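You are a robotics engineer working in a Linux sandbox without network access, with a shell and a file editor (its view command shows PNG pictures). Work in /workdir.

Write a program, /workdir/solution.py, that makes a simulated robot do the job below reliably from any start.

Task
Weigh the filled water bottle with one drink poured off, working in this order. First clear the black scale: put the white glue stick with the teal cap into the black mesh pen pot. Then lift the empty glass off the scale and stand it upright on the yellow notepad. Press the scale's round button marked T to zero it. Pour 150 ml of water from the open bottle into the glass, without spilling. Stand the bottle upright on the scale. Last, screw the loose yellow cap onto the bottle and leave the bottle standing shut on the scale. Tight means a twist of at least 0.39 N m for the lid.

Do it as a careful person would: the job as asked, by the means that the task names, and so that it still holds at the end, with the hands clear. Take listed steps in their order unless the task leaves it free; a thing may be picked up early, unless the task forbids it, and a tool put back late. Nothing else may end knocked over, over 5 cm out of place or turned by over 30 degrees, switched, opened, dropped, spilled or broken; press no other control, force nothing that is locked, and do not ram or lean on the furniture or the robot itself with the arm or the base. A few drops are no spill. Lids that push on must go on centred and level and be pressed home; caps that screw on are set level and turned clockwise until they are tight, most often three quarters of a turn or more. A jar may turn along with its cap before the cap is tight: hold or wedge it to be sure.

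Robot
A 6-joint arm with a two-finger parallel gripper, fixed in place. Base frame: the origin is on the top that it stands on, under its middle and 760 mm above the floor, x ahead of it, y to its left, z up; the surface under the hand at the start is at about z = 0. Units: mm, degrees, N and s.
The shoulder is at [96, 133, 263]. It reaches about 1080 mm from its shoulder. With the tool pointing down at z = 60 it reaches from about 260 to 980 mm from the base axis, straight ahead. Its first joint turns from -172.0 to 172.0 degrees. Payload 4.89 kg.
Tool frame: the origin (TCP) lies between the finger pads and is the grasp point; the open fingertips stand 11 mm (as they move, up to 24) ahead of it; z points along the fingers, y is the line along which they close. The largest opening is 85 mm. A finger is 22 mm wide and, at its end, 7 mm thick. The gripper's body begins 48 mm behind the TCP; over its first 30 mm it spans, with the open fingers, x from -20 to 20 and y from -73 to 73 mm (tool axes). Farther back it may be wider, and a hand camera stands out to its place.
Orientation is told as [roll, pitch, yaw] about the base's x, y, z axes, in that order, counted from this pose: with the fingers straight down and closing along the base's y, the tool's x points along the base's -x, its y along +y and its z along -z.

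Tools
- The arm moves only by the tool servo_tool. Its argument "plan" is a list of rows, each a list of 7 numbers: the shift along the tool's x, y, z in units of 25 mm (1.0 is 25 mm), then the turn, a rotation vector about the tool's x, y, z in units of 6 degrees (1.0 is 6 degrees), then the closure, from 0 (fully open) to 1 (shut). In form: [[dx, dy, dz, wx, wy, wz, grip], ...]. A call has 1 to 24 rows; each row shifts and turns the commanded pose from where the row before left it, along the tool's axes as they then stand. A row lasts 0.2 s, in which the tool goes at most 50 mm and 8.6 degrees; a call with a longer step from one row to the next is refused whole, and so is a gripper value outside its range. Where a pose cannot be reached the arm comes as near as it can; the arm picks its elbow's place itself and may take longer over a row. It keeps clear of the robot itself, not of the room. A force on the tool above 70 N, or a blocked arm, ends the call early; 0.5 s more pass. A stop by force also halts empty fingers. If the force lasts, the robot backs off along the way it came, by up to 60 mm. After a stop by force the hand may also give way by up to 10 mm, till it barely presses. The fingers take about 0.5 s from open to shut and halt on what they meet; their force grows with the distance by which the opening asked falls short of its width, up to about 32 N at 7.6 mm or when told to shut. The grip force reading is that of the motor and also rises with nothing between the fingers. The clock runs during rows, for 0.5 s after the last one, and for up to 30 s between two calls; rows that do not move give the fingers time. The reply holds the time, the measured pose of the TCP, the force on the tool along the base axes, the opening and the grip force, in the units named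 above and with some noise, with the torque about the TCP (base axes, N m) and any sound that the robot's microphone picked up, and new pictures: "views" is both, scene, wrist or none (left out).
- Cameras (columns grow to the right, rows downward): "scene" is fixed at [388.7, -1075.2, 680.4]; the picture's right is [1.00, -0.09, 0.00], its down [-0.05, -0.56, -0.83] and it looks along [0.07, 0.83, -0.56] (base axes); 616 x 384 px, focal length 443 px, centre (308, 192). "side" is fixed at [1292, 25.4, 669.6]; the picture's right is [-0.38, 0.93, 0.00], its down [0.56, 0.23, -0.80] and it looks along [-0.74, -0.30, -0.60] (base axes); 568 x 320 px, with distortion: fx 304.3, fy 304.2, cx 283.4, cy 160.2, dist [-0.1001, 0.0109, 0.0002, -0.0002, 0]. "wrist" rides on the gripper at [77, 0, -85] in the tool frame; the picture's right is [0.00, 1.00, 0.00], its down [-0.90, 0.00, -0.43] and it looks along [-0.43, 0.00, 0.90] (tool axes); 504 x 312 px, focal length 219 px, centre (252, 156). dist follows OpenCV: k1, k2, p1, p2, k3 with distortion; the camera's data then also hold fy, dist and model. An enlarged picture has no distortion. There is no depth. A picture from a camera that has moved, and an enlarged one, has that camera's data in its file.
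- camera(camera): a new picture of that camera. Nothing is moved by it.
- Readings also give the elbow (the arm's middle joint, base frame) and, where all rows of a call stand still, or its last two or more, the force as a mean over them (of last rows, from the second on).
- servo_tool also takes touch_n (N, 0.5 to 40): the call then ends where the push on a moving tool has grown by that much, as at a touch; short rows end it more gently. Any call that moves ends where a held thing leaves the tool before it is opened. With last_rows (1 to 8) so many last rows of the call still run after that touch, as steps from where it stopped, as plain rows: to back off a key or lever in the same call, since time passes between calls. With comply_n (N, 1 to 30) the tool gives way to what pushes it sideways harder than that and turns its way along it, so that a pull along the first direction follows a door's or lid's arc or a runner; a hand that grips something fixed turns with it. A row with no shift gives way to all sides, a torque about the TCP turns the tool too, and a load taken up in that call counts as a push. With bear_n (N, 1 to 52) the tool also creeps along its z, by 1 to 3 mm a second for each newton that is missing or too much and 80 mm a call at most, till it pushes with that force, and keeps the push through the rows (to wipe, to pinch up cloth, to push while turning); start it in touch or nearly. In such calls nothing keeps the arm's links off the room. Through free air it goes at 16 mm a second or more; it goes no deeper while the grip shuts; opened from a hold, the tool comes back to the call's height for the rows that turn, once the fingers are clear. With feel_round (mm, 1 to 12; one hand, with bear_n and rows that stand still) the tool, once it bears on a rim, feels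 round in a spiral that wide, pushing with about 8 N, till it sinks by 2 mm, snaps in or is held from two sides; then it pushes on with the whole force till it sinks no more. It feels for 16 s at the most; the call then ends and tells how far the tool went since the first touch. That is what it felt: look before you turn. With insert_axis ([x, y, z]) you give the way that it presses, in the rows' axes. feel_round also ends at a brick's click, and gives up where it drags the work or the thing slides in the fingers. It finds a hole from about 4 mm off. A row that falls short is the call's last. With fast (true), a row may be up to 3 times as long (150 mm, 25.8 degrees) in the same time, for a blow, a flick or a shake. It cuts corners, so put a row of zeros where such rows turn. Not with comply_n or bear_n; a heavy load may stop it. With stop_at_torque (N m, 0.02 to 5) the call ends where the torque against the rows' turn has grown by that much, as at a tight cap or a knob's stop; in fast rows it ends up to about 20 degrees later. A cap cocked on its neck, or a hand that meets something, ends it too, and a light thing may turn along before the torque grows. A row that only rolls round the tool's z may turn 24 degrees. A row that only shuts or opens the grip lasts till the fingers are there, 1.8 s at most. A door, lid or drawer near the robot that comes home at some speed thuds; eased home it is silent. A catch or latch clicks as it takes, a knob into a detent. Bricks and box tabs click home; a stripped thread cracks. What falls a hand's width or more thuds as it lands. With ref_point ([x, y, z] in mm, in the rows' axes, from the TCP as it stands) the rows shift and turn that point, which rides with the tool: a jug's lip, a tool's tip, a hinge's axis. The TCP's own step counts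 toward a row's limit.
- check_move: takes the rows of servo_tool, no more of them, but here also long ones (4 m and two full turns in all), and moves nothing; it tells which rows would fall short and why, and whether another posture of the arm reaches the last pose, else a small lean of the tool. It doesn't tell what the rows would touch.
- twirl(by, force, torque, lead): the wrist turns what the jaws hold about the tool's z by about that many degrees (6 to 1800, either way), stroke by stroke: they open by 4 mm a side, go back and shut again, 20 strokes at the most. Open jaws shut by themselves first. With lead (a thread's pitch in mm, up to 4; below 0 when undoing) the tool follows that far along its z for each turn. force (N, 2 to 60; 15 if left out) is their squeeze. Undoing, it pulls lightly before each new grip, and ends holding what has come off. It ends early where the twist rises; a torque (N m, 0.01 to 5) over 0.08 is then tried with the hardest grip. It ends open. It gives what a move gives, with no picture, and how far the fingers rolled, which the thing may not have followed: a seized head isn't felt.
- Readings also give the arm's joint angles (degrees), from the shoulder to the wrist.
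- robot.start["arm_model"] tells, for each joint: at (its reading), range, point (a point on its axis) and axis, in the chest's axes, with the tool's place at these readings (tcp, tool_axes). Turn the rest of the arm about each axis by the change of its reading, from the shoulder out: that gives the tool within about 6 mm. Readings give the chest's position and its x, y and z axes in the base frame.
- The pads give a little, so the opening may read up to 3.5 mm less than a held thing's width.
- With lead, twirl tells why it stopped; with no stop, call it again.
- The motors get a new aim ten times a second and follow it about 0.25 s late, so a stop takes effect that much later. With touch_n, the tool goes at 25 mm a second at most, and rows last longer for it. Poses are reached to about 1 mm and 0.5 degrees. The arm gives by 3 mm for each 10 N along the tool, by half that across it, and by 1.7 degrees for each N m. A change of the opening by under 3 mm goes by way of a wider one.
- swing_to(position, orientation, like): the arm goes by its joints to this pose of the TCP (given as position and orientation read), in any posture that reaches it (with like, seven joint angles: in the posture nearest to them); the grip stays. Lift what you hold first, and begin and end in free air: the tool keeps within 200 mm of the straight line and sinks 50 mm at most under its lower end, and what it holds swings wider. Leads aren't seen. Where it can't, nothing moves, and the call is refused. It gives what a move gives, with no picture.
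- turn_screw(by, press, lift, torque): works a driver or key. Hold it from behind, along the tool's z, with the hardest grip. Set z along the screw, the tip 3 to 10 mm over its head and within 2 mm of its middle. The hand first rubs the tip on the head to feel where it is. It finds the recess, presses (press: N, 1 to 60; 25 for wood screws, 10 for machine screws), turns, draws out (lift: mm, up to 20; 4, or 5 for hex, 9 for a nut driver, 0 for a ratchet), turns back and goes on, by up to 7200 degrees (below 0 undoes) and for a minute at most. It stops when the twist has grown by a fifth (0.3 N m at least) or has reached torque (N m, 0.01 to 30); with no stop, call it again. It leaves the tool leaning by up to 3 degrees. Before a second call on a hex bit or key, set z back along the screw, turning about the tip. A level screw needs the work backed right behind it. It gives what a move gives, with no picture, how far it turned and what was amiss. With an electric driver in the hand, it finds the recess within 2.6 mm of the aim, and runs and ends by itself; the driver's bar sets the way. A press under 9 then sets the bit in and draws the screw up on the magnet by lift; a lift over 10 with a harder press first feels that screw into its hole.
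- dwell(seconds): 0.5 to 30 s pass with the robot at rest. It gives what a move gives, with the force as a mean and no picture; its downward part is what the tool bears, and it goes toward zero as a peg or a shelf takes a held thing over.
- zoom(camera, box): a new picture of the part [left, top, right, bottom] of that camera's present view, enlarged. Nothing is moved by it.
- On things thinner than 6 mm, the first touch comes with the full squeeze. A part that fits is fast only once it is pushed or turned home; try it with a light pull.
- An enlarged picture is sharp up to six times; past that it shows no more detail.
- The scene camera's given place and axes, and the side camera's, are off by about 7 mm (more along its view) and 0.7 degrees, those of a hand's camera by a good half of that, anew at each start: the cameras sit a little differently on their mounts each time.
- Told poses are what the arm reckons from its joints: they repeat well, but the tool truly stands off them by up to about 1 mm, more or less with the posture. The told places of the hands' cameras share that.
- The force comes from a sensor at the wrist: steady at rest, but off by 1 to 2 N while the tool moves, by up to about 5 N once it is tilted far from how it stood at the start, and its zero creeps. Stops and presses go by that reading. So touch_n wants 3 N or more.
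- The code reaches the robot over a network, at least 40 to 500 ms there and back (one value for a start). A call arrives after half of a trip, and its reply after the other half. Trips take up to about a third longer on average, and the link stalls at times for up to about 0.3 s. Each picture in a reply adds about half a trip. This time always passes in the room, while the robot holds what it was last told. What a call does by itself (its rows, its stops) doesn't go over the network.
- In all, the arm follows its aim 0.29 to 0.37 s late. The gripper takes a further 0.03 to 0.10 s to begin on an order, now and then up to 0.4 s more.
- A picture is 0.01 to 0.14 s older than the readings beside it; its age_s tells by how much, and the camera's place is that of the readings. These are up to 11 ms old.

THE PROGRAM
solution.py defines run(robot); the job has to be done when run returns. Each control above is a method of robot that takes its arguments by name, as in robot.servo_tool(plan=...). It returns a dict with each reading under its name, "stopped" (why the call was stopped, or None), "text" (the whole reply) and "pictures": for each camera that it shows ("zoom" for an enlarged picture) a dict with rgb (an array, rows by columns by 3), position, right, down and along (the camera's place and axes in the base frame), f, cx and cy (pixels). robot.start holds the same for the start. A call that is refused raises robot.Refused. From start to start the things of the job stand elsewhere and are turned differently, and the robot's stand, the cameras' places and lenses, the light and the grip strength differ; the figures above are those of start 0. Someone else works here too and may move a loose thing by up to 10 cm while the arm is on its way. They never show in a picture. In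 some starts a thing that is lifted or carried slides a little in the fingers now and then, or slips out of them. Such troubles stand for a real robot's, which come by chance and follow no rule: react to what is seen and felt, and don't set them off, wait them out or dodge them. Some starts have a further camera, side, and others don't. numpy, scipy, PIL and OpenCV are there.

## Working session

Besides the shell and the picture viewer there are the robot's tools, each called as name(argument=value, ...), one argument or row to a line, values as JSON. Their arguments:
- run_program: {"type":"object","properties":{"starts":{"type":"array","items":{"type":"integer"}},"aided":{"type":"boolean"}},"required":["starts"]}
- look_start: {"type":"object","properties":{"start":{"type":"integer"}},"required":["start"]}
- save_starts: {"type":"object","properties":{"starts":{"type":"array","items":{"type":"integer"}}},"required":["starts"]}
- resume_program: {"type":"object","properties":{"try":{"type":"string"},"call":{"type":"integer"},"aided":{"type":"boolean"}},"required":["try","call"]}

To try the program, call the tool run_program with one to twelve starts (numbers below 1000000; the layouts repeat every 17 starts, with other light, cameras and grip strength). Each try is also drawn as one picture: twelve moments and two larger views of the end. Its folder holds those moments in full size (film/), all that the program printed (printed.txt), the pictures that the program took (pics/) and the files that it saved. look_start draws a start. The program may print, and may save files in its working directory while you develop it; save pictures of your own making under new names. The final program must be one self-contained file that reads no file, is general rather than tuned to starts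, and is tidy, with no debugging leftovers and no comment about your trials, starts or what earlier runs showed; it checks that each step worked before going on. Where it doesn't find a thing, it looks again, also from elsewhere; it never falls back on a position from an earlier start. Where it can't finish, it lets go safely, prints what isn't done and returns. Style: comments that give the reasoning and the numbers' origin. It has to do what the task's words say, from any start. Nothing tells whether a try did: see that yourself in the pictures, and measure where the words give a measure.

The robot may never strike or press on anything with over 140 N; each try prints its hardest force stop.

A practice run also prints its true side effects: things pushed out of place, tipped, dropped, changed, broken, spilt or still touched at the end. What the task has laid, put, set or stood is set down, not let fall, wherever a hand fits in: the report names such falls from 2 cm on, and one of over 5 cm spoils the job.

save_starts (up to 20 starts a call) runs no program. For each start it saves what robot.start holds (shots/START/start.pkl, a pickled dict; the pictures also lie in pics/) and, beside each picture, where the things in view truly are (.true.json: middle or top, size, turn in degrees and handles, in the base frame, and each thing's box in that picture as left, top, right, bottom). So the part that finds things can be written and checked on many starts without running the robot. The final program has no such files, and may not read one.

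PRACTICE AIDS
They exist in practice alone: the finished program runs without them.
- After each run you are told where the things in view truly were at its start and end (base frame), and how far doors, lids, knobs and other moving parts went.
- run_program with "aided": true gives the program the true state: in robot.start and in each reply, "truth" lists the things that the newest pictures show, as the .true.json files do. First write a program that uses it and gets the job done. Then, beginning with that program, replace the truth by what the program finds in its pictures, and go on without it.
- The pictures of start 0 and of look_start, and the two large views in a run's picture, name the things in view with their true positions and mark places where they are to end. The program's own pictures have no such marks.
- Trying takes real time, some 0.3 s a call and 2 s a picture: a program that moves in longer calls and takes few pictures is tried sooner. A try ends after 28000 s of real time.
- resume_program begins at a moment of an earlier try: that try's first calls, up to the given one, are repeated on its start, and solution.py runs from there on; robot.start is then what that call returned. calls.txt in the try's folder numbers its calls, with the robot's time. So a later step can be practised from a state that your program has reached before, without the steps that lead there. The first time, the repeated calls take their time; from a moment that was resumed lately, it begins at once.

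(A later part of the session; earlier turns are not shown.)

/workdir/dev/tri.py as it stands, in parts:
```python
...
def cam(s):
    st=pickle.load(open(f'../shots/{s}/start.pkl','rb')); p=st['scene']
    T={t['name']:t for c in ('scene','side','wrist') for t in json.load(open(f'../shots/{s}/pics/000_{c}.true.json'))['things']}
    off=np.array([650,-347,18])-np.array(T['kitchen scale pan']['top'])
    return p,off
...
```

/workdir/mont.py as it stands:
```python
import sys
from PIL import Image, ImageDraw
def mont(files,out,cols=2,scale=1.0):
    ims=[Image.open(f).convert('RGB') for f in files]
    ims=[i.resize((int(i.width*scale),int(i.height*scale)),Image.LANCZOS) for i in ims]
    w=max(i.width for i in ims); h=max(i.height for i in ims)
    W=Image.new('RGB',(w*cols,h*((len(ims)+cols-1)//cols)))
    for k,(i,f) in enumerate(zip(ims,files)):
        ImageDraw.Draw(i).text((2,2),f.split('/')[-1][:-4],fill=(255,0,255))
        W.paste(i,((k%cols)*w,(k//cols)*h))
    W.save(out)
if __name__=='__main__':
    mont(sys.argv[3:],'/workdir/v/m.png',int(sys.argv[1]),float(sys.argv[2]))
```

```bash
cd /workdir/dev; sed -i "s/p=st\['scene'\]/p=st['pictures']['scene']/" tri.py; python3 tri.py; cd ..; head -8 runs/003_start0/printed.txt; tail -1 runs/003_start0/printed.txt | cut -c1-400; cat > plot.py <<'E'
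import numpy as np,cv2
COL=[(0,0,220),(0,150,0),(220,0,0),(0,140,220),(160,0,160),(120,120,0),(0,0,0),(128,128,128)]
def plot(series,out='/workdir/v/p.png',w=900,h=300,dots=False):
    """series: list of panels, each list of (x,y)"""
    im=np.full((h*len(series),w,3),255,np.uint8)
    for k,pan in enumerate(series):
        X=np.concatenate([np.asarray(s[0],float) for s in pan]);Y=np.concatenate([np.asarray(s[1],float) for s in pan])
        x0,x1,y0,y1=np.nanmin(X),np.nanmax(X),np.nanmin(Y),np.nanmax(Y)
        fx=lambda x:50+(np.asarray(x,float)-x0)/(x1-x0+1e-9)*(w-60); fy=lambda y:k*h+h-20-(np.asarray(y,float)-y0)/(y1-y0+1e-9)*(h-30)
        for t in np.linspace(0,1,6):
            y=y0+t*(y1-y0);x=x0+t*(x1-x0)
            cv2.line(im,(50,int(fy(y))),(w,int(fy(y))),(225,)*3);cv2.putText(im,'%.4g'%y,(0,int(fy(y))+4),0,.35,(0,0,0))
            cv2.line(im,(int(fx(x)),k*h),(int(fx(x)),k*h+h-20),(225,)*3);cv2.putText(im,'%.4g'%x,(int(fx(x))-20,k*h+h-5),0,.35,(0,0,0))
        for i,s in enumerate(pan):
            P=np.stack([fx(s[0]),fy(s[1])],1); P=P[np.isfinite(P).all(1)].astype(np.int32)
            if dots:
                for p in P: cv2.circle(im,tuple(map(int,p)),2,COL[i%8],-1)
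            else: cv2.polylines(im,[P],False,COL[i%8],1,cv2.LINE_AA)
    cv2.imwrite(out,im)
E
python3 -c "
from plot import *
S=[]
for s in (0,3):
    L=np.load(f'runs/003_start{s}/ft.npy'); S.append([(L[:,0],L[:,i]) for i in (1,2,3)])
    print([ (k,np.std(L[k:100,3]-L[:100-k,3]).round(3)) for k in (1,2,4,8,16,32)], np.std(L[:100,7:],0))
plot(S)
"; cd runs/003_start0/pics; ls | tail; python3 /workdir/mont.py 2 1 *zoom.png
```

```text
lamp opening (array([942., -25., 346.]), [13, 10, 8, 18, 12])
lamp top (array([966.,  -1., 434.]), [6, 11, 8, 16, 2])
spray top (array([1162.,  -73.,  273.]), [14, 22, 8, 13, 6])
pole foot (array([ -81., -160.,   97.]), [8, 19, 10, 14, 21])
plate corners (array([ 143., -184.,   83.]), [23, 12, 12, 21]) (array([159., 140.,  95.]), [5, 7, 12]) (array([-125., -188.,   89.]), [13, 13, 3])
table corners [ -26. -491.    0.] [1250.  264.    0.] [1252. -470.    0.] [1243. -477.    0.]
stamps [ 468. -200.    0.] [ 472. -122.    0.] sponge [1149. -207.   15.] pink [1000. -197.    8.]
0.2 1.0 68.4 0.1
0.4 2.1 51.1 0.0
0.6 3.1 34.4 0.1
0.8 4.2 17.3 0.1
0.9 5.2 8.7 0.1
1.0 6.3 0.0 25.5
0.5 7.5 42.8 0.0
0 8.6 85.1 0.0
{'stopped': None, 'text': 'would fall short: row 2 (row 2: joint 3 at its end (1 is at the shoulder); short by 355.0 mm and 0.0 degrees; no clear posture reaches the last pose from here)', 'would fall short': 'row 2 (row 2: joint 3 at its end (1 is at the shoulder); short by 355.0 mm and 0.0 degrees; no clear posture reaches the last pose from here)', 'truth': [{'name': 'glue stick', 'centre': [60
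[(1, np.float64(0.065)), (2, np.float64(0.099)), (4, np.float64(0.15)), (8, np.float64(0.212)), (16, np.float64(0.229)), (32, np.float64(0.223))] [0.02353211 0.02702203 0.01045514]
[(1, np.float64(0.074)), (2, np.float64(0.116)), (4, np.float64(0.173)), (8, np.float64(0.21)), (16, np.float64(0.229)), (32, np.float64(0.211))] [0.03203998 0.03670136 0.0074162 ]
216_scene.json
216_scene.png
218_zoom.json
218_zoom.png
220_zoom.json
220_zoom.png
222_zoom.json
222_zoom.png
224_zoom.json
224_zoom.png
```

View /workdir/v/p.png

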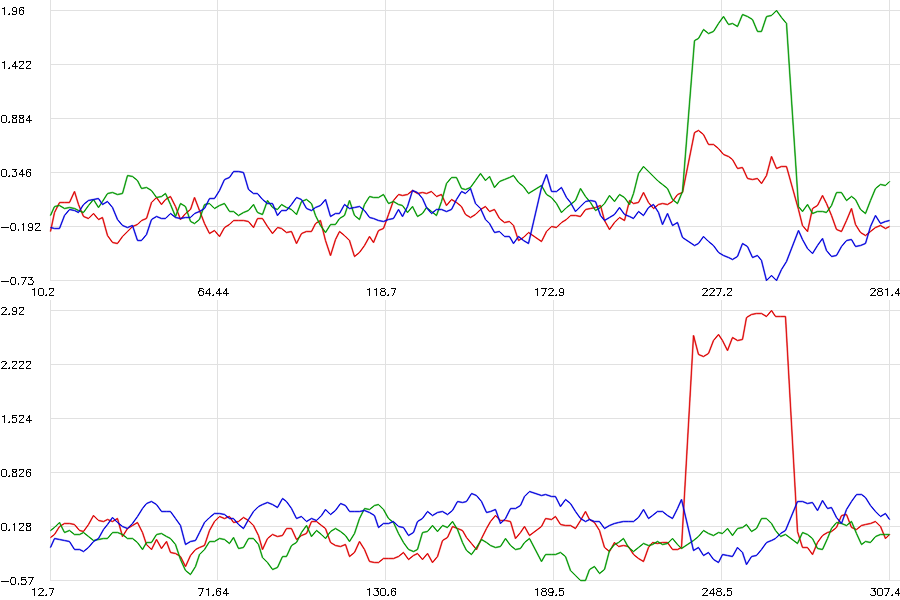

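View /workdir/v/m.png

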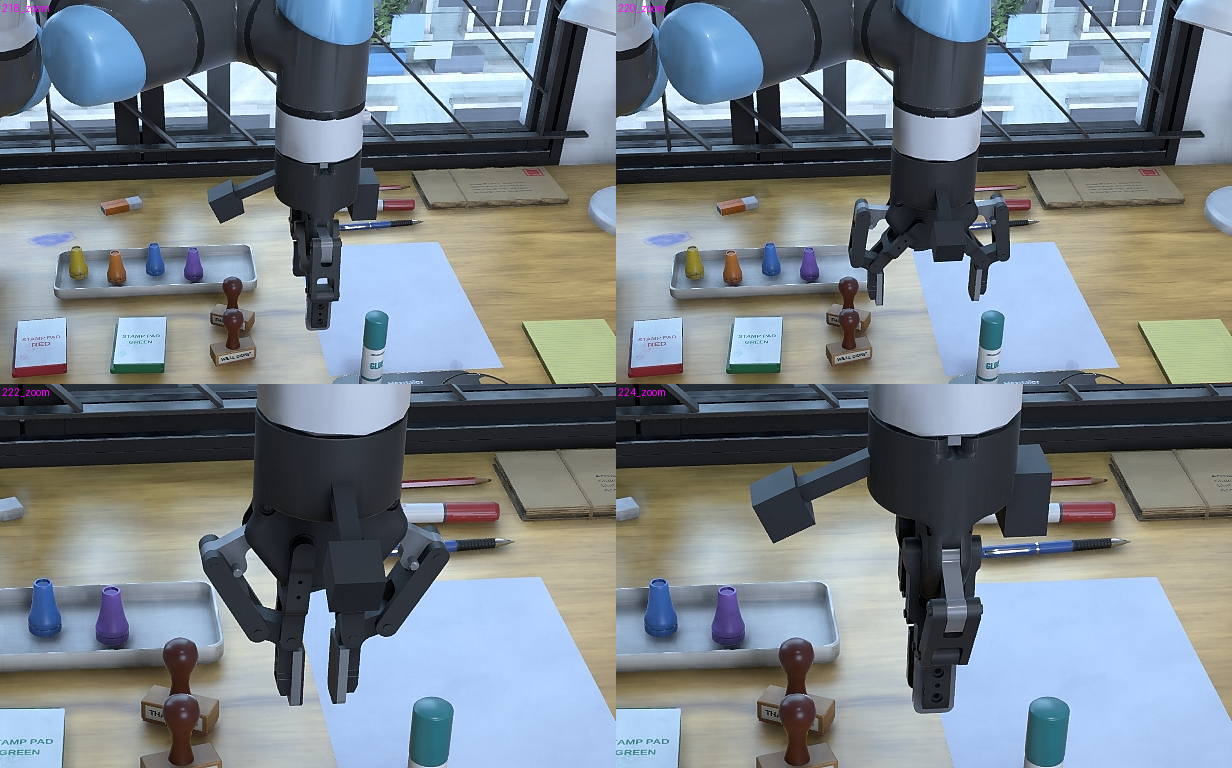

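```bash
mkdir -p /workdir/dev/src && cd /workdir/dev/src && cat > 10_geometry.py <<'E'
import itertools
import math

import cv2
import numpy as np
from scipy import ndimage, optimize
from scipy.spatial import cKDTree
from scipy.spatial.transform import Rotation

UP = np.array([0.0, 0.0, 1.0])
FINGERS_DOWN = np.diag([-1.0, 1.0, -1.0])  # tool axes at roll = pitch = yaw = 0


class Trouble(Exception):
    """A step could not be done; the text says why."""


# --------------------------------------------------------------------------
# Geometry. A pose is (position, axes); a path is (positions, axes) as arrays.
# --------------------------------------------------------------------------

def turn(axis, degrees):
    axis = np.asarray(axis, float)
    return Rotation.from_rotvec(axis / np.linalg.norm(axis) * math.radians(degrees)).as_matrix()


def heading(degrees):
    return np.array([math.cos(math.radians(degrees)), math.sin(math.radians(degrees)), 0.0])


def bearing(vector):
    return math.degrees(math.atan2(vector[1], vector[0]))


def wrap(degrees):
    return (degrees + 180.0) % 360.0 - 180.0


def at_height(point, z):
    return np.array([point[0], point[1], z], float)


def apart(a, b):
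    """Horizontal distance."""
    return math.hypot(a[0] - b[0], a[1] - b[1])


def tool_axes(azimuth, lean, camera_on_top=False):
    """Fingers leaning `lean` degrees from straight down towards `azimuth`, closing level."""
    axes = turn(UP, azimuth) @ turn([0, 1, 0], -lean) @ FINGERS_DOWN
    return axes @ turn(UP, 180) if camera_on_top else axes


def straight(start, end, step=12.0):
    """Path along a straight line, turning the short way, sampled every `step` mm or 3 degrees."""
    spin = Rotation.from_matrix(start[1].T @ end[1]).as_rotvec()
    count = max(np.linalg.norm(end[0] - start[0]) / step, np.degrees(np.linalg.norm(spin)) / 3)
    share = np.linspace(0, 1, int(count) + 2)[:, None]
    return (start[0] + share * (end[0] - start[0]),
            start[1] @ Rotation.from_rotvec(share * spin).as_matrix())


def chain(*paths):
    return np.concatenate([p[0] for p in paths]), np.concatenate([p[1] for p in paths])


def through(*poses):
    return chain(*[straight(a, b) for a, b in zip(poses, poses[1:])])


def backwards(path):
    return path[0][::-1], path[1][::-1]


def pose_of(path, index):
    return path[0][index], path[1][index]


def shifted(pose, by):
    return pose[0] + by, pose[1]


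E
cat > 20_kin.py <<'E'
# --------------------------------------------------------------------------
# The arm's kinematics and shape. Lengths are those of robot.start["arm_model"].
# Joints: base, shoulder, elbow, wrist 1, wrist 2, wrist 3, in degrees as read.
# --------------------------------------------------------------------------

SHOULDER = np.array([60.0, 0.0, 263.0])  # where the first two axes cross
UPPER_ARM, FOREARM, WRIST_SIDE, WRIST_LINK, HAND = 425.0, 392.0, 134.0, 100.0, 242.0
# The model's ranges, a few degrees short of each end, and short of the stretched elbow.
JOINT_LOW = np.array([-165.0, -90.0, 10.0, -60.0, -165.0, -171.0])
JOINT_HIGH = np.array([165.0, 107.0, 158.0, 268.0, 165.0, 171.0])
WRIST_LOCK = 0.25  # sine of wrist 2 below which wrists 1 and 3 line up and would spin


def arm_frames(joints):
    """Points and directions of the links for an array of joint sets."""
    q1, q2, q3, q4, q5, q6 = np.radians(np.atleast_2d(joints)).T[:, :, None]
    out = np.hstack([np.cos(q1), np.sin(q1), 0 * q1])
    left = np.cross(UP, out)

    def in_plane(angle):
        return out * np.sin(angle) + UP * np.cos(angle)

    elbow = SHOULDER + UPPER_ARM * in_plane(q2)
    wrist1 = elbow + FOREARM * in_plane(q2 + q3)
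    link = in_plane(q2 + q3 - q4 + np.pi / 2)
    z = in_plane(q2 + q3 - q4 + np.pi) * np.sin(q5) + left * np.cos(q5)
    x = -link * np.cos(q6) - np.cross(z, link) * np.sin(q6)
    tcp = wrist1 + WRIST_SIDE * left + WRIST_LINK * link + HAND * z
    return dict(left=left, elbow=elbow, wrist1=wrist1, link=link, tcp=tcp,
                axes=np.stack([x, np.cross(z, x), z], axis=2))


def solve_joints(path, flipped):
    """Joint sets (elbow up) along a path, or None if the arm cannot follow it smoothly.

    With the wrist as at the start the arm reaches farthest with the fingers down. Flipped,
    wrist 1 is above the hand, so the hand can lie level close to the desk.
    """
    tcp, axes = np.reshape(path[0], (-1, 3)), np.reshape(path[1], (-1, 3, 3))
    x, z = axes[:, :, 0], axes[:, :, 2]
    centre = tcp - HAND * z - SHOULDER
    radius = np.hypot(centre[:, 0], centre[:, 1])
    if radius.min() < WRIST_SIDE + 40:
        return None
    q1 = np.arctan2(centre[:, 1], centre[:, 0]) - np.arcsin(WRIST_SIDE / radius)
    out = np.stack([np.cos(q1), np.sin(q1), 0 * q1], axis=1)
    sign = -1.0 if flipped else 1.0
    q5 = sign * np.arccos(np.clip(np.sum(z * np.cross(UP, out), axis=1), -1, 1))
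    pitch = np.arctan2(-sign * z[:, 2], sign * np.sum(z * out, axis=1))
    link = out * np.sin(pitch)[:, None] + UP * np.cos(pitch)[:, None]
    wrist1 = centre - WRIST_LINK * link
    ahead, high = np.sum(wrist1 * out, axis=1), wrist1[:, 2]
    bend = (ahead ** 2 + high ** 2 - UPPER_ARM ** 2 - FOREARM ** 2) / (2 * UPPER_ARM * FOREARM)
    if np.abs(bend).max() > 1 or np.abs(np.sin(q5)).min() < WRIST_LOCK:
        return None
    q3 = np.arccos(bend)
    q2 = np.arctan2(ahead, high) - np.arctan2(FOREARM * np.sin(q3), UPPER_ARM + FOREARM * bend)
    q6 = np.arctan2(-np.sum(x * np.cross(z, link), axis=1), -np.sum(x * link, axis=1))
    joints = np.degrees(np.stack([q1, q2, q3, q2 + q3 + np.pi / 2 - pitch, q5, q6], axis=1))
    joints[:, 3] = (joints[:, 3] + 76) % 360 - 76  # the gap in its range lies at -76
    jumps = len(joints) > 1 and np.abs(np.diff(joints, axis=0)).max() > 25
    return None if jumps or (joints < JOINT_LOW).any() or (joints > JOINT_HIGH).any() else joints


def fingertip(opening):
    """How far the tips stand ahead of the TCP: 11 mm open, 24 mm shut, on an arc between."""
    return 11.0 + 13.0 * (1 - (opening / 85.0) ** 2.5)


def hand_balls(opening):
    """Balls (x, y, z, radius; tool axes) round the gripper, its camera and the last link."""
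    tip, half = fingertip(opening), opening / 2
    balls = [(83, 0, -95, 21), (55, 0, -108, 13), (-42, 0, -100, 20), (-42, 0, -122, 20),
             (0, 0, -70, 25)] + [(0, 0, z, 43) for z in range(-108, -270, -32)]
    for side in (-1, 1):
        balls += [(5, side * (half + 3), tip - 6, 7), (-5, side * (half + 3), tip - 6, 7),
                  (0, side * (half + 5), tip - 20, 12), (0, side * (half + 8), tip - 38, 15),
                  (0, side * (half / 2 + 31), tip - 60, 20), (0, side * 50, -72, 24)]
    return np.array(balls, float)


def arm_balls(joints, carried):
    """Centres (set, ball, 3) and radii of the arm's links and of balls that ride on the tool."""
    f = arm_frames(joints)
    side = f["wrist1"] + WRIST_SIDE * f["left"]
    links = [(SHOULDER + (f["elbow"] - SHOULDER) * s + 138 * f["left"], 60) for s in (.5, .75)]
    links += [(f["elbow"] + s * f["left"], 66) for s in (0, 70, 140)]
    links += [(f["elbow"] + (f["wrist1"] - f["elbow"]) * s, 50) for s in np.arange(1, 8) / 8]
    links += [(f["wrist1"] + s * f["left"], 46) for s in (-15, 30, 80)]
    links += [(side + s * f["link"], 46) for s in (-20, 20, 60)]
    riding = f["tcp"][:, None] + np.einsum("nij,mj->nmi", f["axes"], carried[:, :3])
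    return (np.concatenate([np.stack([c for c, _ in links], axis=1), riding], axis=1),
            np.concatenate([[r for _, r in links], carried[:, 3]]))


E
cd ..; cat > t1.py <<'E'
exec(open('src/10_geometry.py').read()+open('src/20_kin.py').read())
import pickle
for s in range(0,17,3):
    st=pickle.load(open(f'../shots/{s}/start.pkl','rb'))
    q=np.delete(st['joint angles'],2); f=arm_frames(q)
    R=Rotation.from_euler('xyz',st['orientation'],degrees=True).as_matrix()@FINGERS_DOWN
    print((f['tcp'][0]-st['position']).round(1), np.abs(f['axes'][0]-R).max().round(4), (solve_joints((np.array(st['position']),R),False)[0]-q).round(1))
rng=np.random.default_rng(0); bad=0;n=0
for i in range(2000):
    q=rng.uniform([-100,-30,20,-50,-160,-170],[30,80,150,260,160,170]); f=arm_frames(q)
    j=solve_joints((f['tcp'],f['axes']),q[4]<0)
    if j is not None:
        n+=1; bad+=np.abs(j[0]-q).max()>1e-3
print(n,bad)
# side grasps of bottles
for b in [(166,-307),(192,-394),(316,-243),(508,-466),(120,-280),(250,-220)]:
    for lean in (90,80,70):
        ok=[]
        for az in range(-180,180,15):
            R=tool_axes(az,lean,True); g=(np.array([b[0],b[1],105.]),R)
            j=solve_joints(through(shifted(g,-80*heading(az)),g,shifted(g,120*UP)),True)
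            if j is not None: ok.append((az,int(j[0,2]),int(j[0,4])))
        print(b,lean,ok)
E
python3 t1.py
```

```text
[0.1 0.2 0.4] 0.0012 [-0.  0.  0. -0. -0. -0.]
[-0.6 -0.2  0.1] 0.0003 [ 0.1  0.  -0.  -0.  -0.   0.1]
[-0.4 -0.2 -0.6] 0.0015 [ 0. -0. -0.  0.  0.  0.]
[-0.3 -0.3  0.2] 0.0017 [ 0.   0.  -0.   0.  -0.  -0.1]
[-0.2 -0.3  0.1] 0.0 [ 0. -0.  0.  0.  0.  0.]
[-0.4  0.  -0.5] 0.0017 [ 0.  -0.  -0.   0.1  0.  -0.1]
1702 8
(166, -307) 90 []
(166, -307) 80 []
(166, -307) 70 [(-150, 108, -153), (-135, 118, -159), (-120, 134, -157), (-105, 154, -140), (135, 72, -114)]
(192, -394) 90 [(-120, 138, -163), (-105, 152, -138)]
(192, -394) 80 [(-180, 75, -142), (-120, 131, -160), (-105, 149, -136), (-30, 130, -32), (165, 64, -133)]
(192, -394) 70 [(-150, 96, -156), (-135, 109, -159), (-120, 128, -152), (-105, 146, -131), (-45, 143, -30), (-30, 131, -34), (135, 47, -114), (150, 55, -122), (165, 64, -131)]
(316, -243) 90 []
(316, -243) 80 [(-165, 78, -133), (-90, 138, -163)]
(316, -243) 70 [(-180, 72, -123), (-120, 106, -155), (-105, 118, -159), (-90, 136, -154), (-75, 155, -132), (0, 136, -47), (165, 66, -115)]
(508, -466) 90 [(-105, 97, -164), (-90, 112, -145), (-75, 125, -122), (-60, 134, -93), (-45, 136, -63), (-30, 133, -36), (-15, 123, -15)]
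(508, -466) 80 [(-105, 87, -161), (-90, 107, -144), (-75, 122, -121), (-60, 131, -93), (-45, 134, -64), (-30, 128, -38), (-15, 114, -18), (30, 61, -28), (45, 38, -38)]
(508, -466) 70 [(-120, 55, -159), (-105, 82, -154), (-90, 103, -139), (-75, 117, -118), (-60, 127, -93), (-45, 129, -66), (-30, 123, -42), (-15, 109, -26), (0, 91, -20), (45, 35, -41)]
(120, -280) 90 []
(120, -280) 80 []
(120, -280) 70 [(-150, 117, -154), (-135, 127, -159), (-120, 144, -156)]
(250, -220) 90 []
(250, -220) 80 [(-90, 146, -164)]
(250, -220) 70 [(-120, 117, -155), (-105, 128, -159), (-90, 145, -155)]
```

```bash
cd /workdir/dev/src && cat > 25_room.py <<'E'
class Room:
    """What the arm has to keep clear of, and the judge of planned paths."""

    # The robot's own column and the camera mast on its stand: (x, y, radius, top).
    FIXED = [(60, 0, 85, 330), (-81, -160, 45, 1500)]
    STAND = (np.array([15.0, -22.0, 50.0]), np.array([150.0, 170.0, 50.0]))  # middle, half size

    def __init__(self):
        self.things = {}    # name -> upright cylinders (x, y, radius, top)
        self.clutter = None  # search tree of points on everything else that stands up

    def gaps(self, centres, radii, ignore=()):
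        """Distance of each ball from the nearest obstacle above the desk."""
        box = np.abs(centres - self.STAND[0]) - self.STAND[1]
        gap = np.linalg.norm(np.maximum(box, 0), axis=-1) + np.minimum(box.max(axis=-1), 0)
        standing = [c for name, shape in self.things.items() if name not in ignore for c in shape]
        for x, y, radius, top in standing + self.FIXED:
            side = np.hypot(centres[..., 0] - x, centres[..., 1] - y) - radius
            over = centres[..., 2] - top
            gap = np.minimum(gap, np.hypot(np.maximum(side, 0), np.maximum(over, 0))
                             + np.minimum(np.maximum(side, over), 0))
        if self.clutter is not None:
            gap = np.minimum(gap, self.clutter.query(centres, distance_upper_bound=130)[0])
        return gap - radii

    def clearance(self, path, flipped, opening, load=(), ignore=()):
        """Least gap along a path in mm; minus infinity if the arm cannot follow it.

        `load` holds balls round a carried thing. Only the links and the gripper's body are
        tested against the desk itself, since fingers and load are meant to go down to it.
        """
        joints = solve_joints(path, flipped)
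        if joints is None:
            return -math.inf
        carried = np.vstack([hand_balls(opening), np.reshape(load, (-1, 4))])
        centres, radii = arm_balls(joints, carried)
        links = len(radii) - len(carried)
        body = slice(0, links + BODY_BALLS)
        arm = slice(0, links - WRIST_BALLS)
        front = np.r_[links:links + BODY_BALLS - 4, links + BODY_BALLS:len(radii)]
        itself = (np.linalg.norm(centres[:, arm, None] - centres[:, None, front], axis=-1)
                  - radii[arm, None] - radii[front])
        return min(self.gaps(centres[:, 2:], radii[2:], ignore).min(),
                   (centres[:, body, 2] - radii[body]).min(), itself.min() + 10)


E
python3 - <<'E'
s=open('20_kin.py').read()
s=s.replace('''def hand_balls(opening):''','''WRIST_BALLS, BODY_BALLS = 6, 11  # how many of the balls below stand for the wrist, the hand's body


def hand_balls(opening):''')
open('20_kin.py','w').write(s)
E
cat > 30_arm.py <<'E'
# --------------------------------------------------------------------------
# Moving the arm
# --------------------------------------------------------------------------

class Dropped(Trouble):
    """The thing in the fingers has left them."""


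class Arm:
    """The robot's controls in terms of poses and paths in the base frame."""

    def __init__(self, robot):
        self.robot = robot
        self.reading = robot.start
        self.grip = 1 - self.width / 85.0  # the closure last asked for
        self.holding = False

    @property
    def pose(self):
        spin = Rotation.from_euler("xyz", self.reading["orientation"], degrees=True)
        return np.array(self.reading["position"], float), spin.as_matrix() @ FINGERS_DOWN

    @property
    def joints(self):
        return np.delete(self.reading["joint angles"], 2)  # the third entry is a dummy

    @property
    def flipped(self):
        return self.joints[4] < 0

    @property
    def width(self):
        return self.reading["width"]

    def call(self, control, **arguments):
        self.reading = getattr(self.robot, control)(**arguments)
        LOG(control, {k: v for k, v in arguments.items() if k != 'plan'}, len(arguments.get('plan', [])), self.reading)
        return self.reading["stopped"]

    def rows(self, poses):
        """servo_tool rows that lead from the present pose through the given ones."""
        plan, (position, axes) = [], self.pose
        for next_position, next_axes in zip(*poses):
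            spin = Rotation.from_matrix(axes.T @ next_axes).as_rotvec(degrees=True)
            plan.append([*(axes.T @ (next_position - position) / 25), *(spin / 6), self.grip])
            position, axes = next_position, next_axes
        return np.array(plan).tolist()

    def follow(self, path, speed=200.0, spin=36.0, **options):
        """Run along a path at up to `speed` mm/s and `spin` degrees/s; returns why it stopped.

        Each call eases in and out, so that carried things do not swing or slosh.
        """
        positions, axes = path
        turns = Rotation.from_matrix(axes[:-1].transpose(0, 2, 1) @ axes[1:]).as_rotvec()
        cost = np.maximum(np.linalg.norm(np.diff(positions, axis=0), axis=1) / speed,
                          np.degrees(np.linalg.norm(turns, axis=1)) / spin) / 0.2 + 1e-6
        rows_needed = np.concatenate([[0], np.cumsum(cost)])
        calls = math.ceil(rows_needed[-1] / 20)
        length = rows_needed[-1] / calls
        count = math.ceil(length) + 3
        pace = np.minimum(np.minimum(np.arange(count), np.arange(count)[::-1]) + 1, 4)
        for part in range(calls):
            marks = (part + np.cumsum(pace) / pace.sum()) * length
            where = np.interp(marks, rows_needed, np.arange(len(positions)))
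            index = np.minimum(where.astype(int), len(turns) - 1)
            share = (where - index)[:, None]
            stopped = self.call("servo_tool", plan=self.rows((
                positions[index] + share * (positions[index + 1] - positions[index]),
                axes[index] @ Rotation.from_rotvec(share * turns[index]).as_matrix())), **options)
            if stopped:
                return stopped
        return None

    def move(self, pose, **options):
        return self.follow(straight(self.pose, pose), **options)

    def set_opening(self, opening):
        self.grip = float(np.clip(1 - opening / 85.5, 0, 1))
        self.call("servo_tool", plan=[[0, 0, 0, 0, 0, 0, self.grip]])
        return self.width

    def force(self, seconds=0.5):
        self.call("dwell", seconds=seconds)
        return np.array(self.reading["mean force"])

    def swing(self, pose, joints):
        angles = Rotation.from_matrix(pose[1] @ FINGERS_DOWN).as_euler("xyz", degrees=True)
        return self.call("swing_to", position=pose[0].tolist(), orientation=angles.tolist(),
                         like=np.insert(joints, 2, 0.0).tolist())


E
cat > ../devlog.py <<'E'
import pickle as _pickle
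_logf = open('log.txt', 'w')
TRUTH = {}
SHOTS = []
def LOG(control, args, n, r):
    for t in r.get('truth') or []: TRUTH[t['name']] = t
    extra = [l for l in r['text'].split('\n') if l.split(':')[0] not in ('time_s','position','orientation','ft_force','moment','width','grip_force','joint angles','elbow','chest position','chest axes','mean force',"joints allow a turn about the tool's z of")]
    print(r.get('time_s'), control, args, n, 'p', r.get('position'), 'o', r.get('orientation'), 'F', r.get('mean force', r.get('ft_force')), 'M', r.get('moment'), 'w', r.get('width'), r.get('grip_force'), 'q', r.get('joint angles'), '|', r.get('stopped') or '', extra or '', file=_logf, flush=True)
def NOTE(*a):
    print('#', *[np.round(x, 1).tolist() if isinstance(x, np.ndarray) else x for x in a], file=_logf, flush=True)
def dev_project(pic, P):
    d = np.asarray(P, float) - pic['position']; z = d @ pic['along']
    return np.array([pic['cx'] + pic['f'] * (d @ pic['right']) / z, pic['cy'] + pic['f'] * (d @ pic['down']) / z])
def dev_shot(arm, cam='wrist', P=None, half=100, tag=''):
    robot = arm.robot
    if P is None:
        r = robot.camera(camera=cam); pic = r['pictures'][cam]
    else:
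        if cam == 'wrist':
            p, R = arm.pose
            ref = dict(position=p + R @ [77, 0, -85], right=R[:, 1], down=R @ [-.903, 0, -.429], along=R @ [-.429, 0, .903], f=218.9, cx=252, cy=156)
        else: ref = arm.start_pics[cam]
        c = dev_project(ref, P); h = half * ref['f'] / np.linalg.norm(np.asarray(P) - ref['position'])
        W, H = 2 * ref['cx'], 2 * ref['cy']
        c = np.clip(c, [5, 5], [W - 5, H - 5])
        r = robot.zoom(camera=cam, box=[float(max(0, c[0] - h)), float(max(0, c[1] - h)), float(min(W, c[0] + h)), float(min(H, c[1] + h))]); pic = r['pictures']['zoom']
    for t in r.get('truth') or []: TRUTH[t['name']] = t
    SHOTS.append(dict(pic=pic, pose=arm.pose, tag=tag, cam=cam, truth=dict(TRUTH)))
    cv2.imwrite('s%02d_%s.png' % (len(SHOTS), tag), pic['rgb'][:, :, ::-1])
    return pic
def dev_save(): _pickle.dump(SHOTS, open('shots.pkl', 'wb'))
def TP(name): return np.array(TRUTH[name].get('centre', TRUTH[name].get('top')), float)
E
cat > ../e3.py <<'E'
def joint_path(a, b):
    n = int(np.abs(b - a).max() / 2) + 2
    f = arm_frames(np.linspace(a, b, n)); return f['tcp'], f['axes']
def goto(arm, room, pose, flipped=False):
    q = solve_joints(pose, flipped)[0]
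    if flipped != arm.flipped: return arm.swing(pose, q)
    path = joint_path(arm.joints, q)
    NOTE('goto clearance', room.clearance(path, flipped, arm.width))
    return arm.follow(path)
def run(robot):
    arm = Arm(robot); room = Room(); arm.start_pics = robot.start['pictures']
    LOG('start', {}, 0, robot.start)
    b = TP('water bottle'); g = TP('tumbler'); s = TP('glue stick'); pot = TP('empty pen pot'); pad = TP('small notepad'); T = TP('kitchen scale tare button')
    room.things = dict(bottle=[(b[0], b[1], 33, 165), (b[0], b[1], 17, 213)], lamp=[(942,-25,80,440)])
    # stick
    R = tool_axes(-20, 15)
    goto(arm, room, (at_height(s, 300), R)); arm.set_opening(50)
    dev_shot(arm, tag='stick_above')
    arm.move((at_height(s, 115 - 4), R), speed=120)
    dev_shot(arm, tag='stick_at')
    arm.set_opening(0); arm.force()
    dev_shot(arm, tag='stick_held')
    arm.move((at_height(s, 240), R)); arm.force()
    arm.move((at_height(pot, 240), R)); dev_shot(arm, tag='over_pot')
    arm.move((at_height(pot, 115), R), speed=120)
    arm.move((at_height(pot, 85), R), speed=15, touch_n=3); arm.force()
    dev_shot(arm, 'scene', at_height(pot, 80), 100, 'inpot')
    arm.set_opening(36)
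    arm.move((at_height(pot, 240), R)); dev_shot(arm, 'wrist', at_height(pot, 60), 80, 'pot_after')
    NOTE(TRUTH['glue stick'])
    # glass
    R = tool_axes(-20, 30)
    arm.set_opening(86)
    arm.move((at_height(g, 240), R)); dev_shot(arm, tag='glass_above')
    arm.move((at_height(g, 135), R)); dev_shot(arm, tag='glass_near')
    arm.move((at_height(g, 90), R), speed=25, touch_n=4); arm.force()
    arm.set_opening(0); arm.force(); dev_shot(arm, tag='glass_held')
    arm.move((at_height(g, 140), R), speed=100); arm.force(); NOTE(TRUTH['tumbler'])
    arm.move((at_height(pad, 140), R), speed=150); dev_shot(arm, tag='over_pad')
    arm.move((at_height(pad, 90), R), speed=100)
    arm.move((at_height(pad, 70), R), speed=10, touch_n=3); arm.force()
    arm.set_opening(86)
    arm.move((at_height(pad, 200), R), speed=100); NOTE(TRUTH['tumbler'])
    # button
    R = tool_axes(0, 0)
    arm.move((at_height(T, 200), R)); dev_shot(arm, tag='scale_empty'); dev_shot(arm, 'wrist', T + [-40, 0, 0], 70, 'display0')
    arm.set_opening(0)
    arm.move((at_height(T, 55), R)); f0 = arm.force()
    for z in np.arange(47, 40, -0.5):
        arm.move((at_height(T, z), R), speed=10); f = arm.force() - f0
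        NOTE(z, f, TRUTH['kitchen scale tare button']['now'])
        if f[2] > 9: break
    dev_shot(arm, 'wrist', tag='pressed')
    arm.move((at_height(T, 200), R)); dev_shot(arm, 'wrist', T + [-40, 0, 0], 70, 'display1')
    arm.set_opening(86)
    arm.move((at_height(T, 350), R))
    dev_save()
E
cd ..; cat src/10*.py src/20*.py src/25*.py src/30*.py devlog.py e3.py > ../solution.py
```

```text
(no output)
```

run_program(
  starts=[6],
  aided=true,
)

```text
start 6: the program crashed; ended at 0 s after 1 calls; force stops 0; side effects: none; picture: runs/004_start6/film.png
truly, at the start (base frame, mm): glue stick middle [686.0, -390.0, 67.0], turned 101.0 degrees; empty pen pot middle [827.0, -421.0, 49.0], turned -88.0 degrees; tumbler middle [611.0, -298.0, 64.0], turned -114.0 degrees; small notepad middle [875.0, -135.0, 4.0], turned 3.0 degrees; kitchen scale tare button middle [705.0, -451.0, 19.0], slid to -0.0 (shut 0.0, open 2.0); water bottle middle [364.0, -293.0, 107.0], turned 138.0 degrees; kitchen scale pan top [650.0, -347.0, 18.0], turned 0.0 degrees; thank you stamp middle [465.0, -120.0, 35.0], turned -27.0 degrees; well done stamp middle [460.0, -190.0, 35.0], turned 14.0 degrees; purple flower stamp middle [421.0, -8.0, 26.0], turned 75.0 degrees; blank sheet middle [675.0, -85.0, 0.0], its own corners [[570.0, -233.0, 0.0], [780.0, -234.0, 0.0], [780.0, 63.0, 0.0], [570.0, 63.0, 0.0]], 100% lying open; lid of the green ink pad middle [350.0, -165.0, 10.0], turned -3.0 degrees; blue moon stamp middle [369.0, 8.0, 26.0], turned 50.0 degrees; green ink pad middle [348.0, -165.0, 6.0], turned -3.0 degrees; stamp tray middle [370.0, 0.0, 9.0], turned 0.0 degrees; orange sun stamp middle [317.0, -8.0, 26.0], turned 25.0 degrees
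truly, at the end (base frame, mm): glue stick middle [686.0, -390.0, 67.0], turned 101.0 degrees; empty pen pot middle [827.0, -421.0, 49.0], turned -88.0 degrees; tumbler middle [611.0, -298.0, 64.0], turned -114.0 degrees; small notepad middle [875.0, -135.0, 4.0], turned 3.0 degrees; kitchen scale tare button middle [705.0, -451.0, 19.0], slid to -0.0 (shut 0.0, open 2.0); water bottle middle [364.0, -293.0, 107.0], turned 138.0 degrees; kitchen scale pan top [650.0, -347.0, 18.0], turned 0.0 degrees; thank you stamp middle [465.0, -120.0, 35.0], turned -27.0 degrees; well done stamp middle [460.0, -190.0, 35.0], turned 14.0 degrees; purple flower stamp middle [421.0, -8.0, 26.0], turned 75.0 degrees; blank sheet middle [675.0, -85.0, 0.0], its own corners [[570.0, -233.0, 0.0], [780.0, -234.0, 0.0], [780.0, 63.0, 0.0], [570.0, 63.0, 0.0]], 100% lying open; lid of the green ink pad middle [350.0, -165.0, 10.0], turned -3.0 degrees; blue moon stamp middle [369.0, 8.0, 26.0], turned 50.0 degrees; green ink pad middle [348.0, -165.0, 6.0], turned -3.0 degrees; stamp tray middle [370.0, 0.0, 9.0], turned 0.0 degrees; orange sun stamp middle [317.0, -8.0, 26.0], turned 25.0 degrees
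truly, parts that move: kitchen scale tare button slides from 0 (shut) to 2 (open) mm: -0 at the start, -0 to -0 on the way, -0 at the end
Traceback (most recent call last):
  File "solution.py", line 367, in run
    goto(arm, room, (at_height(s, 300), R)); arm.set_opening(50)
    ~~~~^^^^^^^^^^^^^^^^^^^^^^^^^^^^^^^^^^^
  File "solution.py", line 359, in goto
    return arm.follow(path)
           ~~~~~~~~~~^^^^^^
  File "solution.py", line 294, in follow
    stopped = self.call("servo_tool", plan=self.rows((
  File "solution.py", line 262, in call
    self.reading = getattr(self.robot, control)(**arguments)
                   ~~~~~~~~~~~~~~~~~~~~~~~~~~~~^^^^^^^^^^^^^
Refused: -0.003529411764705781 is not a number from 0 to 1
```

```bash
cd /workdir/dev; python3 - <<'E'
s=open('src/30_arm.py').read()
s=s.replace("self.grip = 1 - self.width / 85.0  # the closure last asked for","self.grip = max(0.0, 1 - self.width / 85.0)  # the closure last asked for")
open('src/30_arm.py','w').write(s)
E
cat src/10*.py src/20*.py src/25*.py src/30*.py devlog.py e3.py > ../solution.py
```

```text
(no output)
```

run_program(
  starts=[7],
  aided=true,
)

```text
start 7: the program ran to its end; ended at 133 s after 77 calls; force stops 0; side effects: none; picture: runs/005_start7/film.png
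truly, at the start (base frame, mm): glue stick middle [683.0, -389.0, 67.0], turned -39.0 degrees; empty pen pot middle [924.0, -375.0, 49.0], turned -179.0 degrees; tumbler middle [610.0, -379.0, 64.0], turned 84.0 degrees; small notepad middle [875.0, -135.0, 4.0], turned 3.0 degrees; kitchen scale tare button middle [705.0, -451.0, 19.0], slid to -0.0 (shut 0.0, open 2.0); water bottle middle [360.0, -368.0, 107.0], turned 141.0 degrees; kitchen scale pan top [650.0, -347.0, 18.0], turned 0.0 degrees
truly, at the end (base frame, mm): glue stick middle [923.0, -376.0, 53.0], turned -39.0 degrees; empty pen pot middle [924.0, -375.0, 49.0], turned -180.0 degrees; tumbler middle [870.0, -133.0, 54.0], turned 83.0 degrees; small notepad middle [875.0, -135.0, 4.0], turned 3.0 degrees; kitchen scale tare button middle [705.0, -451.0, 19.0], slid to -0.0 (shut 0.0, open 2.0); water bottle middle [360.0, -368.0, 107.0], turned 141.0 degrees; kitchen scale pan top [650.0, -347.0, 18.0], turned 0.0 degrees; kitchen scale middle [650.0, -365.0, 9.0], turned 0.0 degrees
truly, parts that move: kitchen scale tare button slides from 0 (shut) to 2 (open) mm: -0 at the start, -0 to 2 on the way, -0 at the end; spray bottle trigger turns from 0 (shut) to 20 (open) degrees: -0 at the start, -0 to -0 on the way, -0 at the end; desk lamp switch slides from 0 (shut) to 2 (open) mm: -0 at the start, -0 to -0 on the way, -0 at the end
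```

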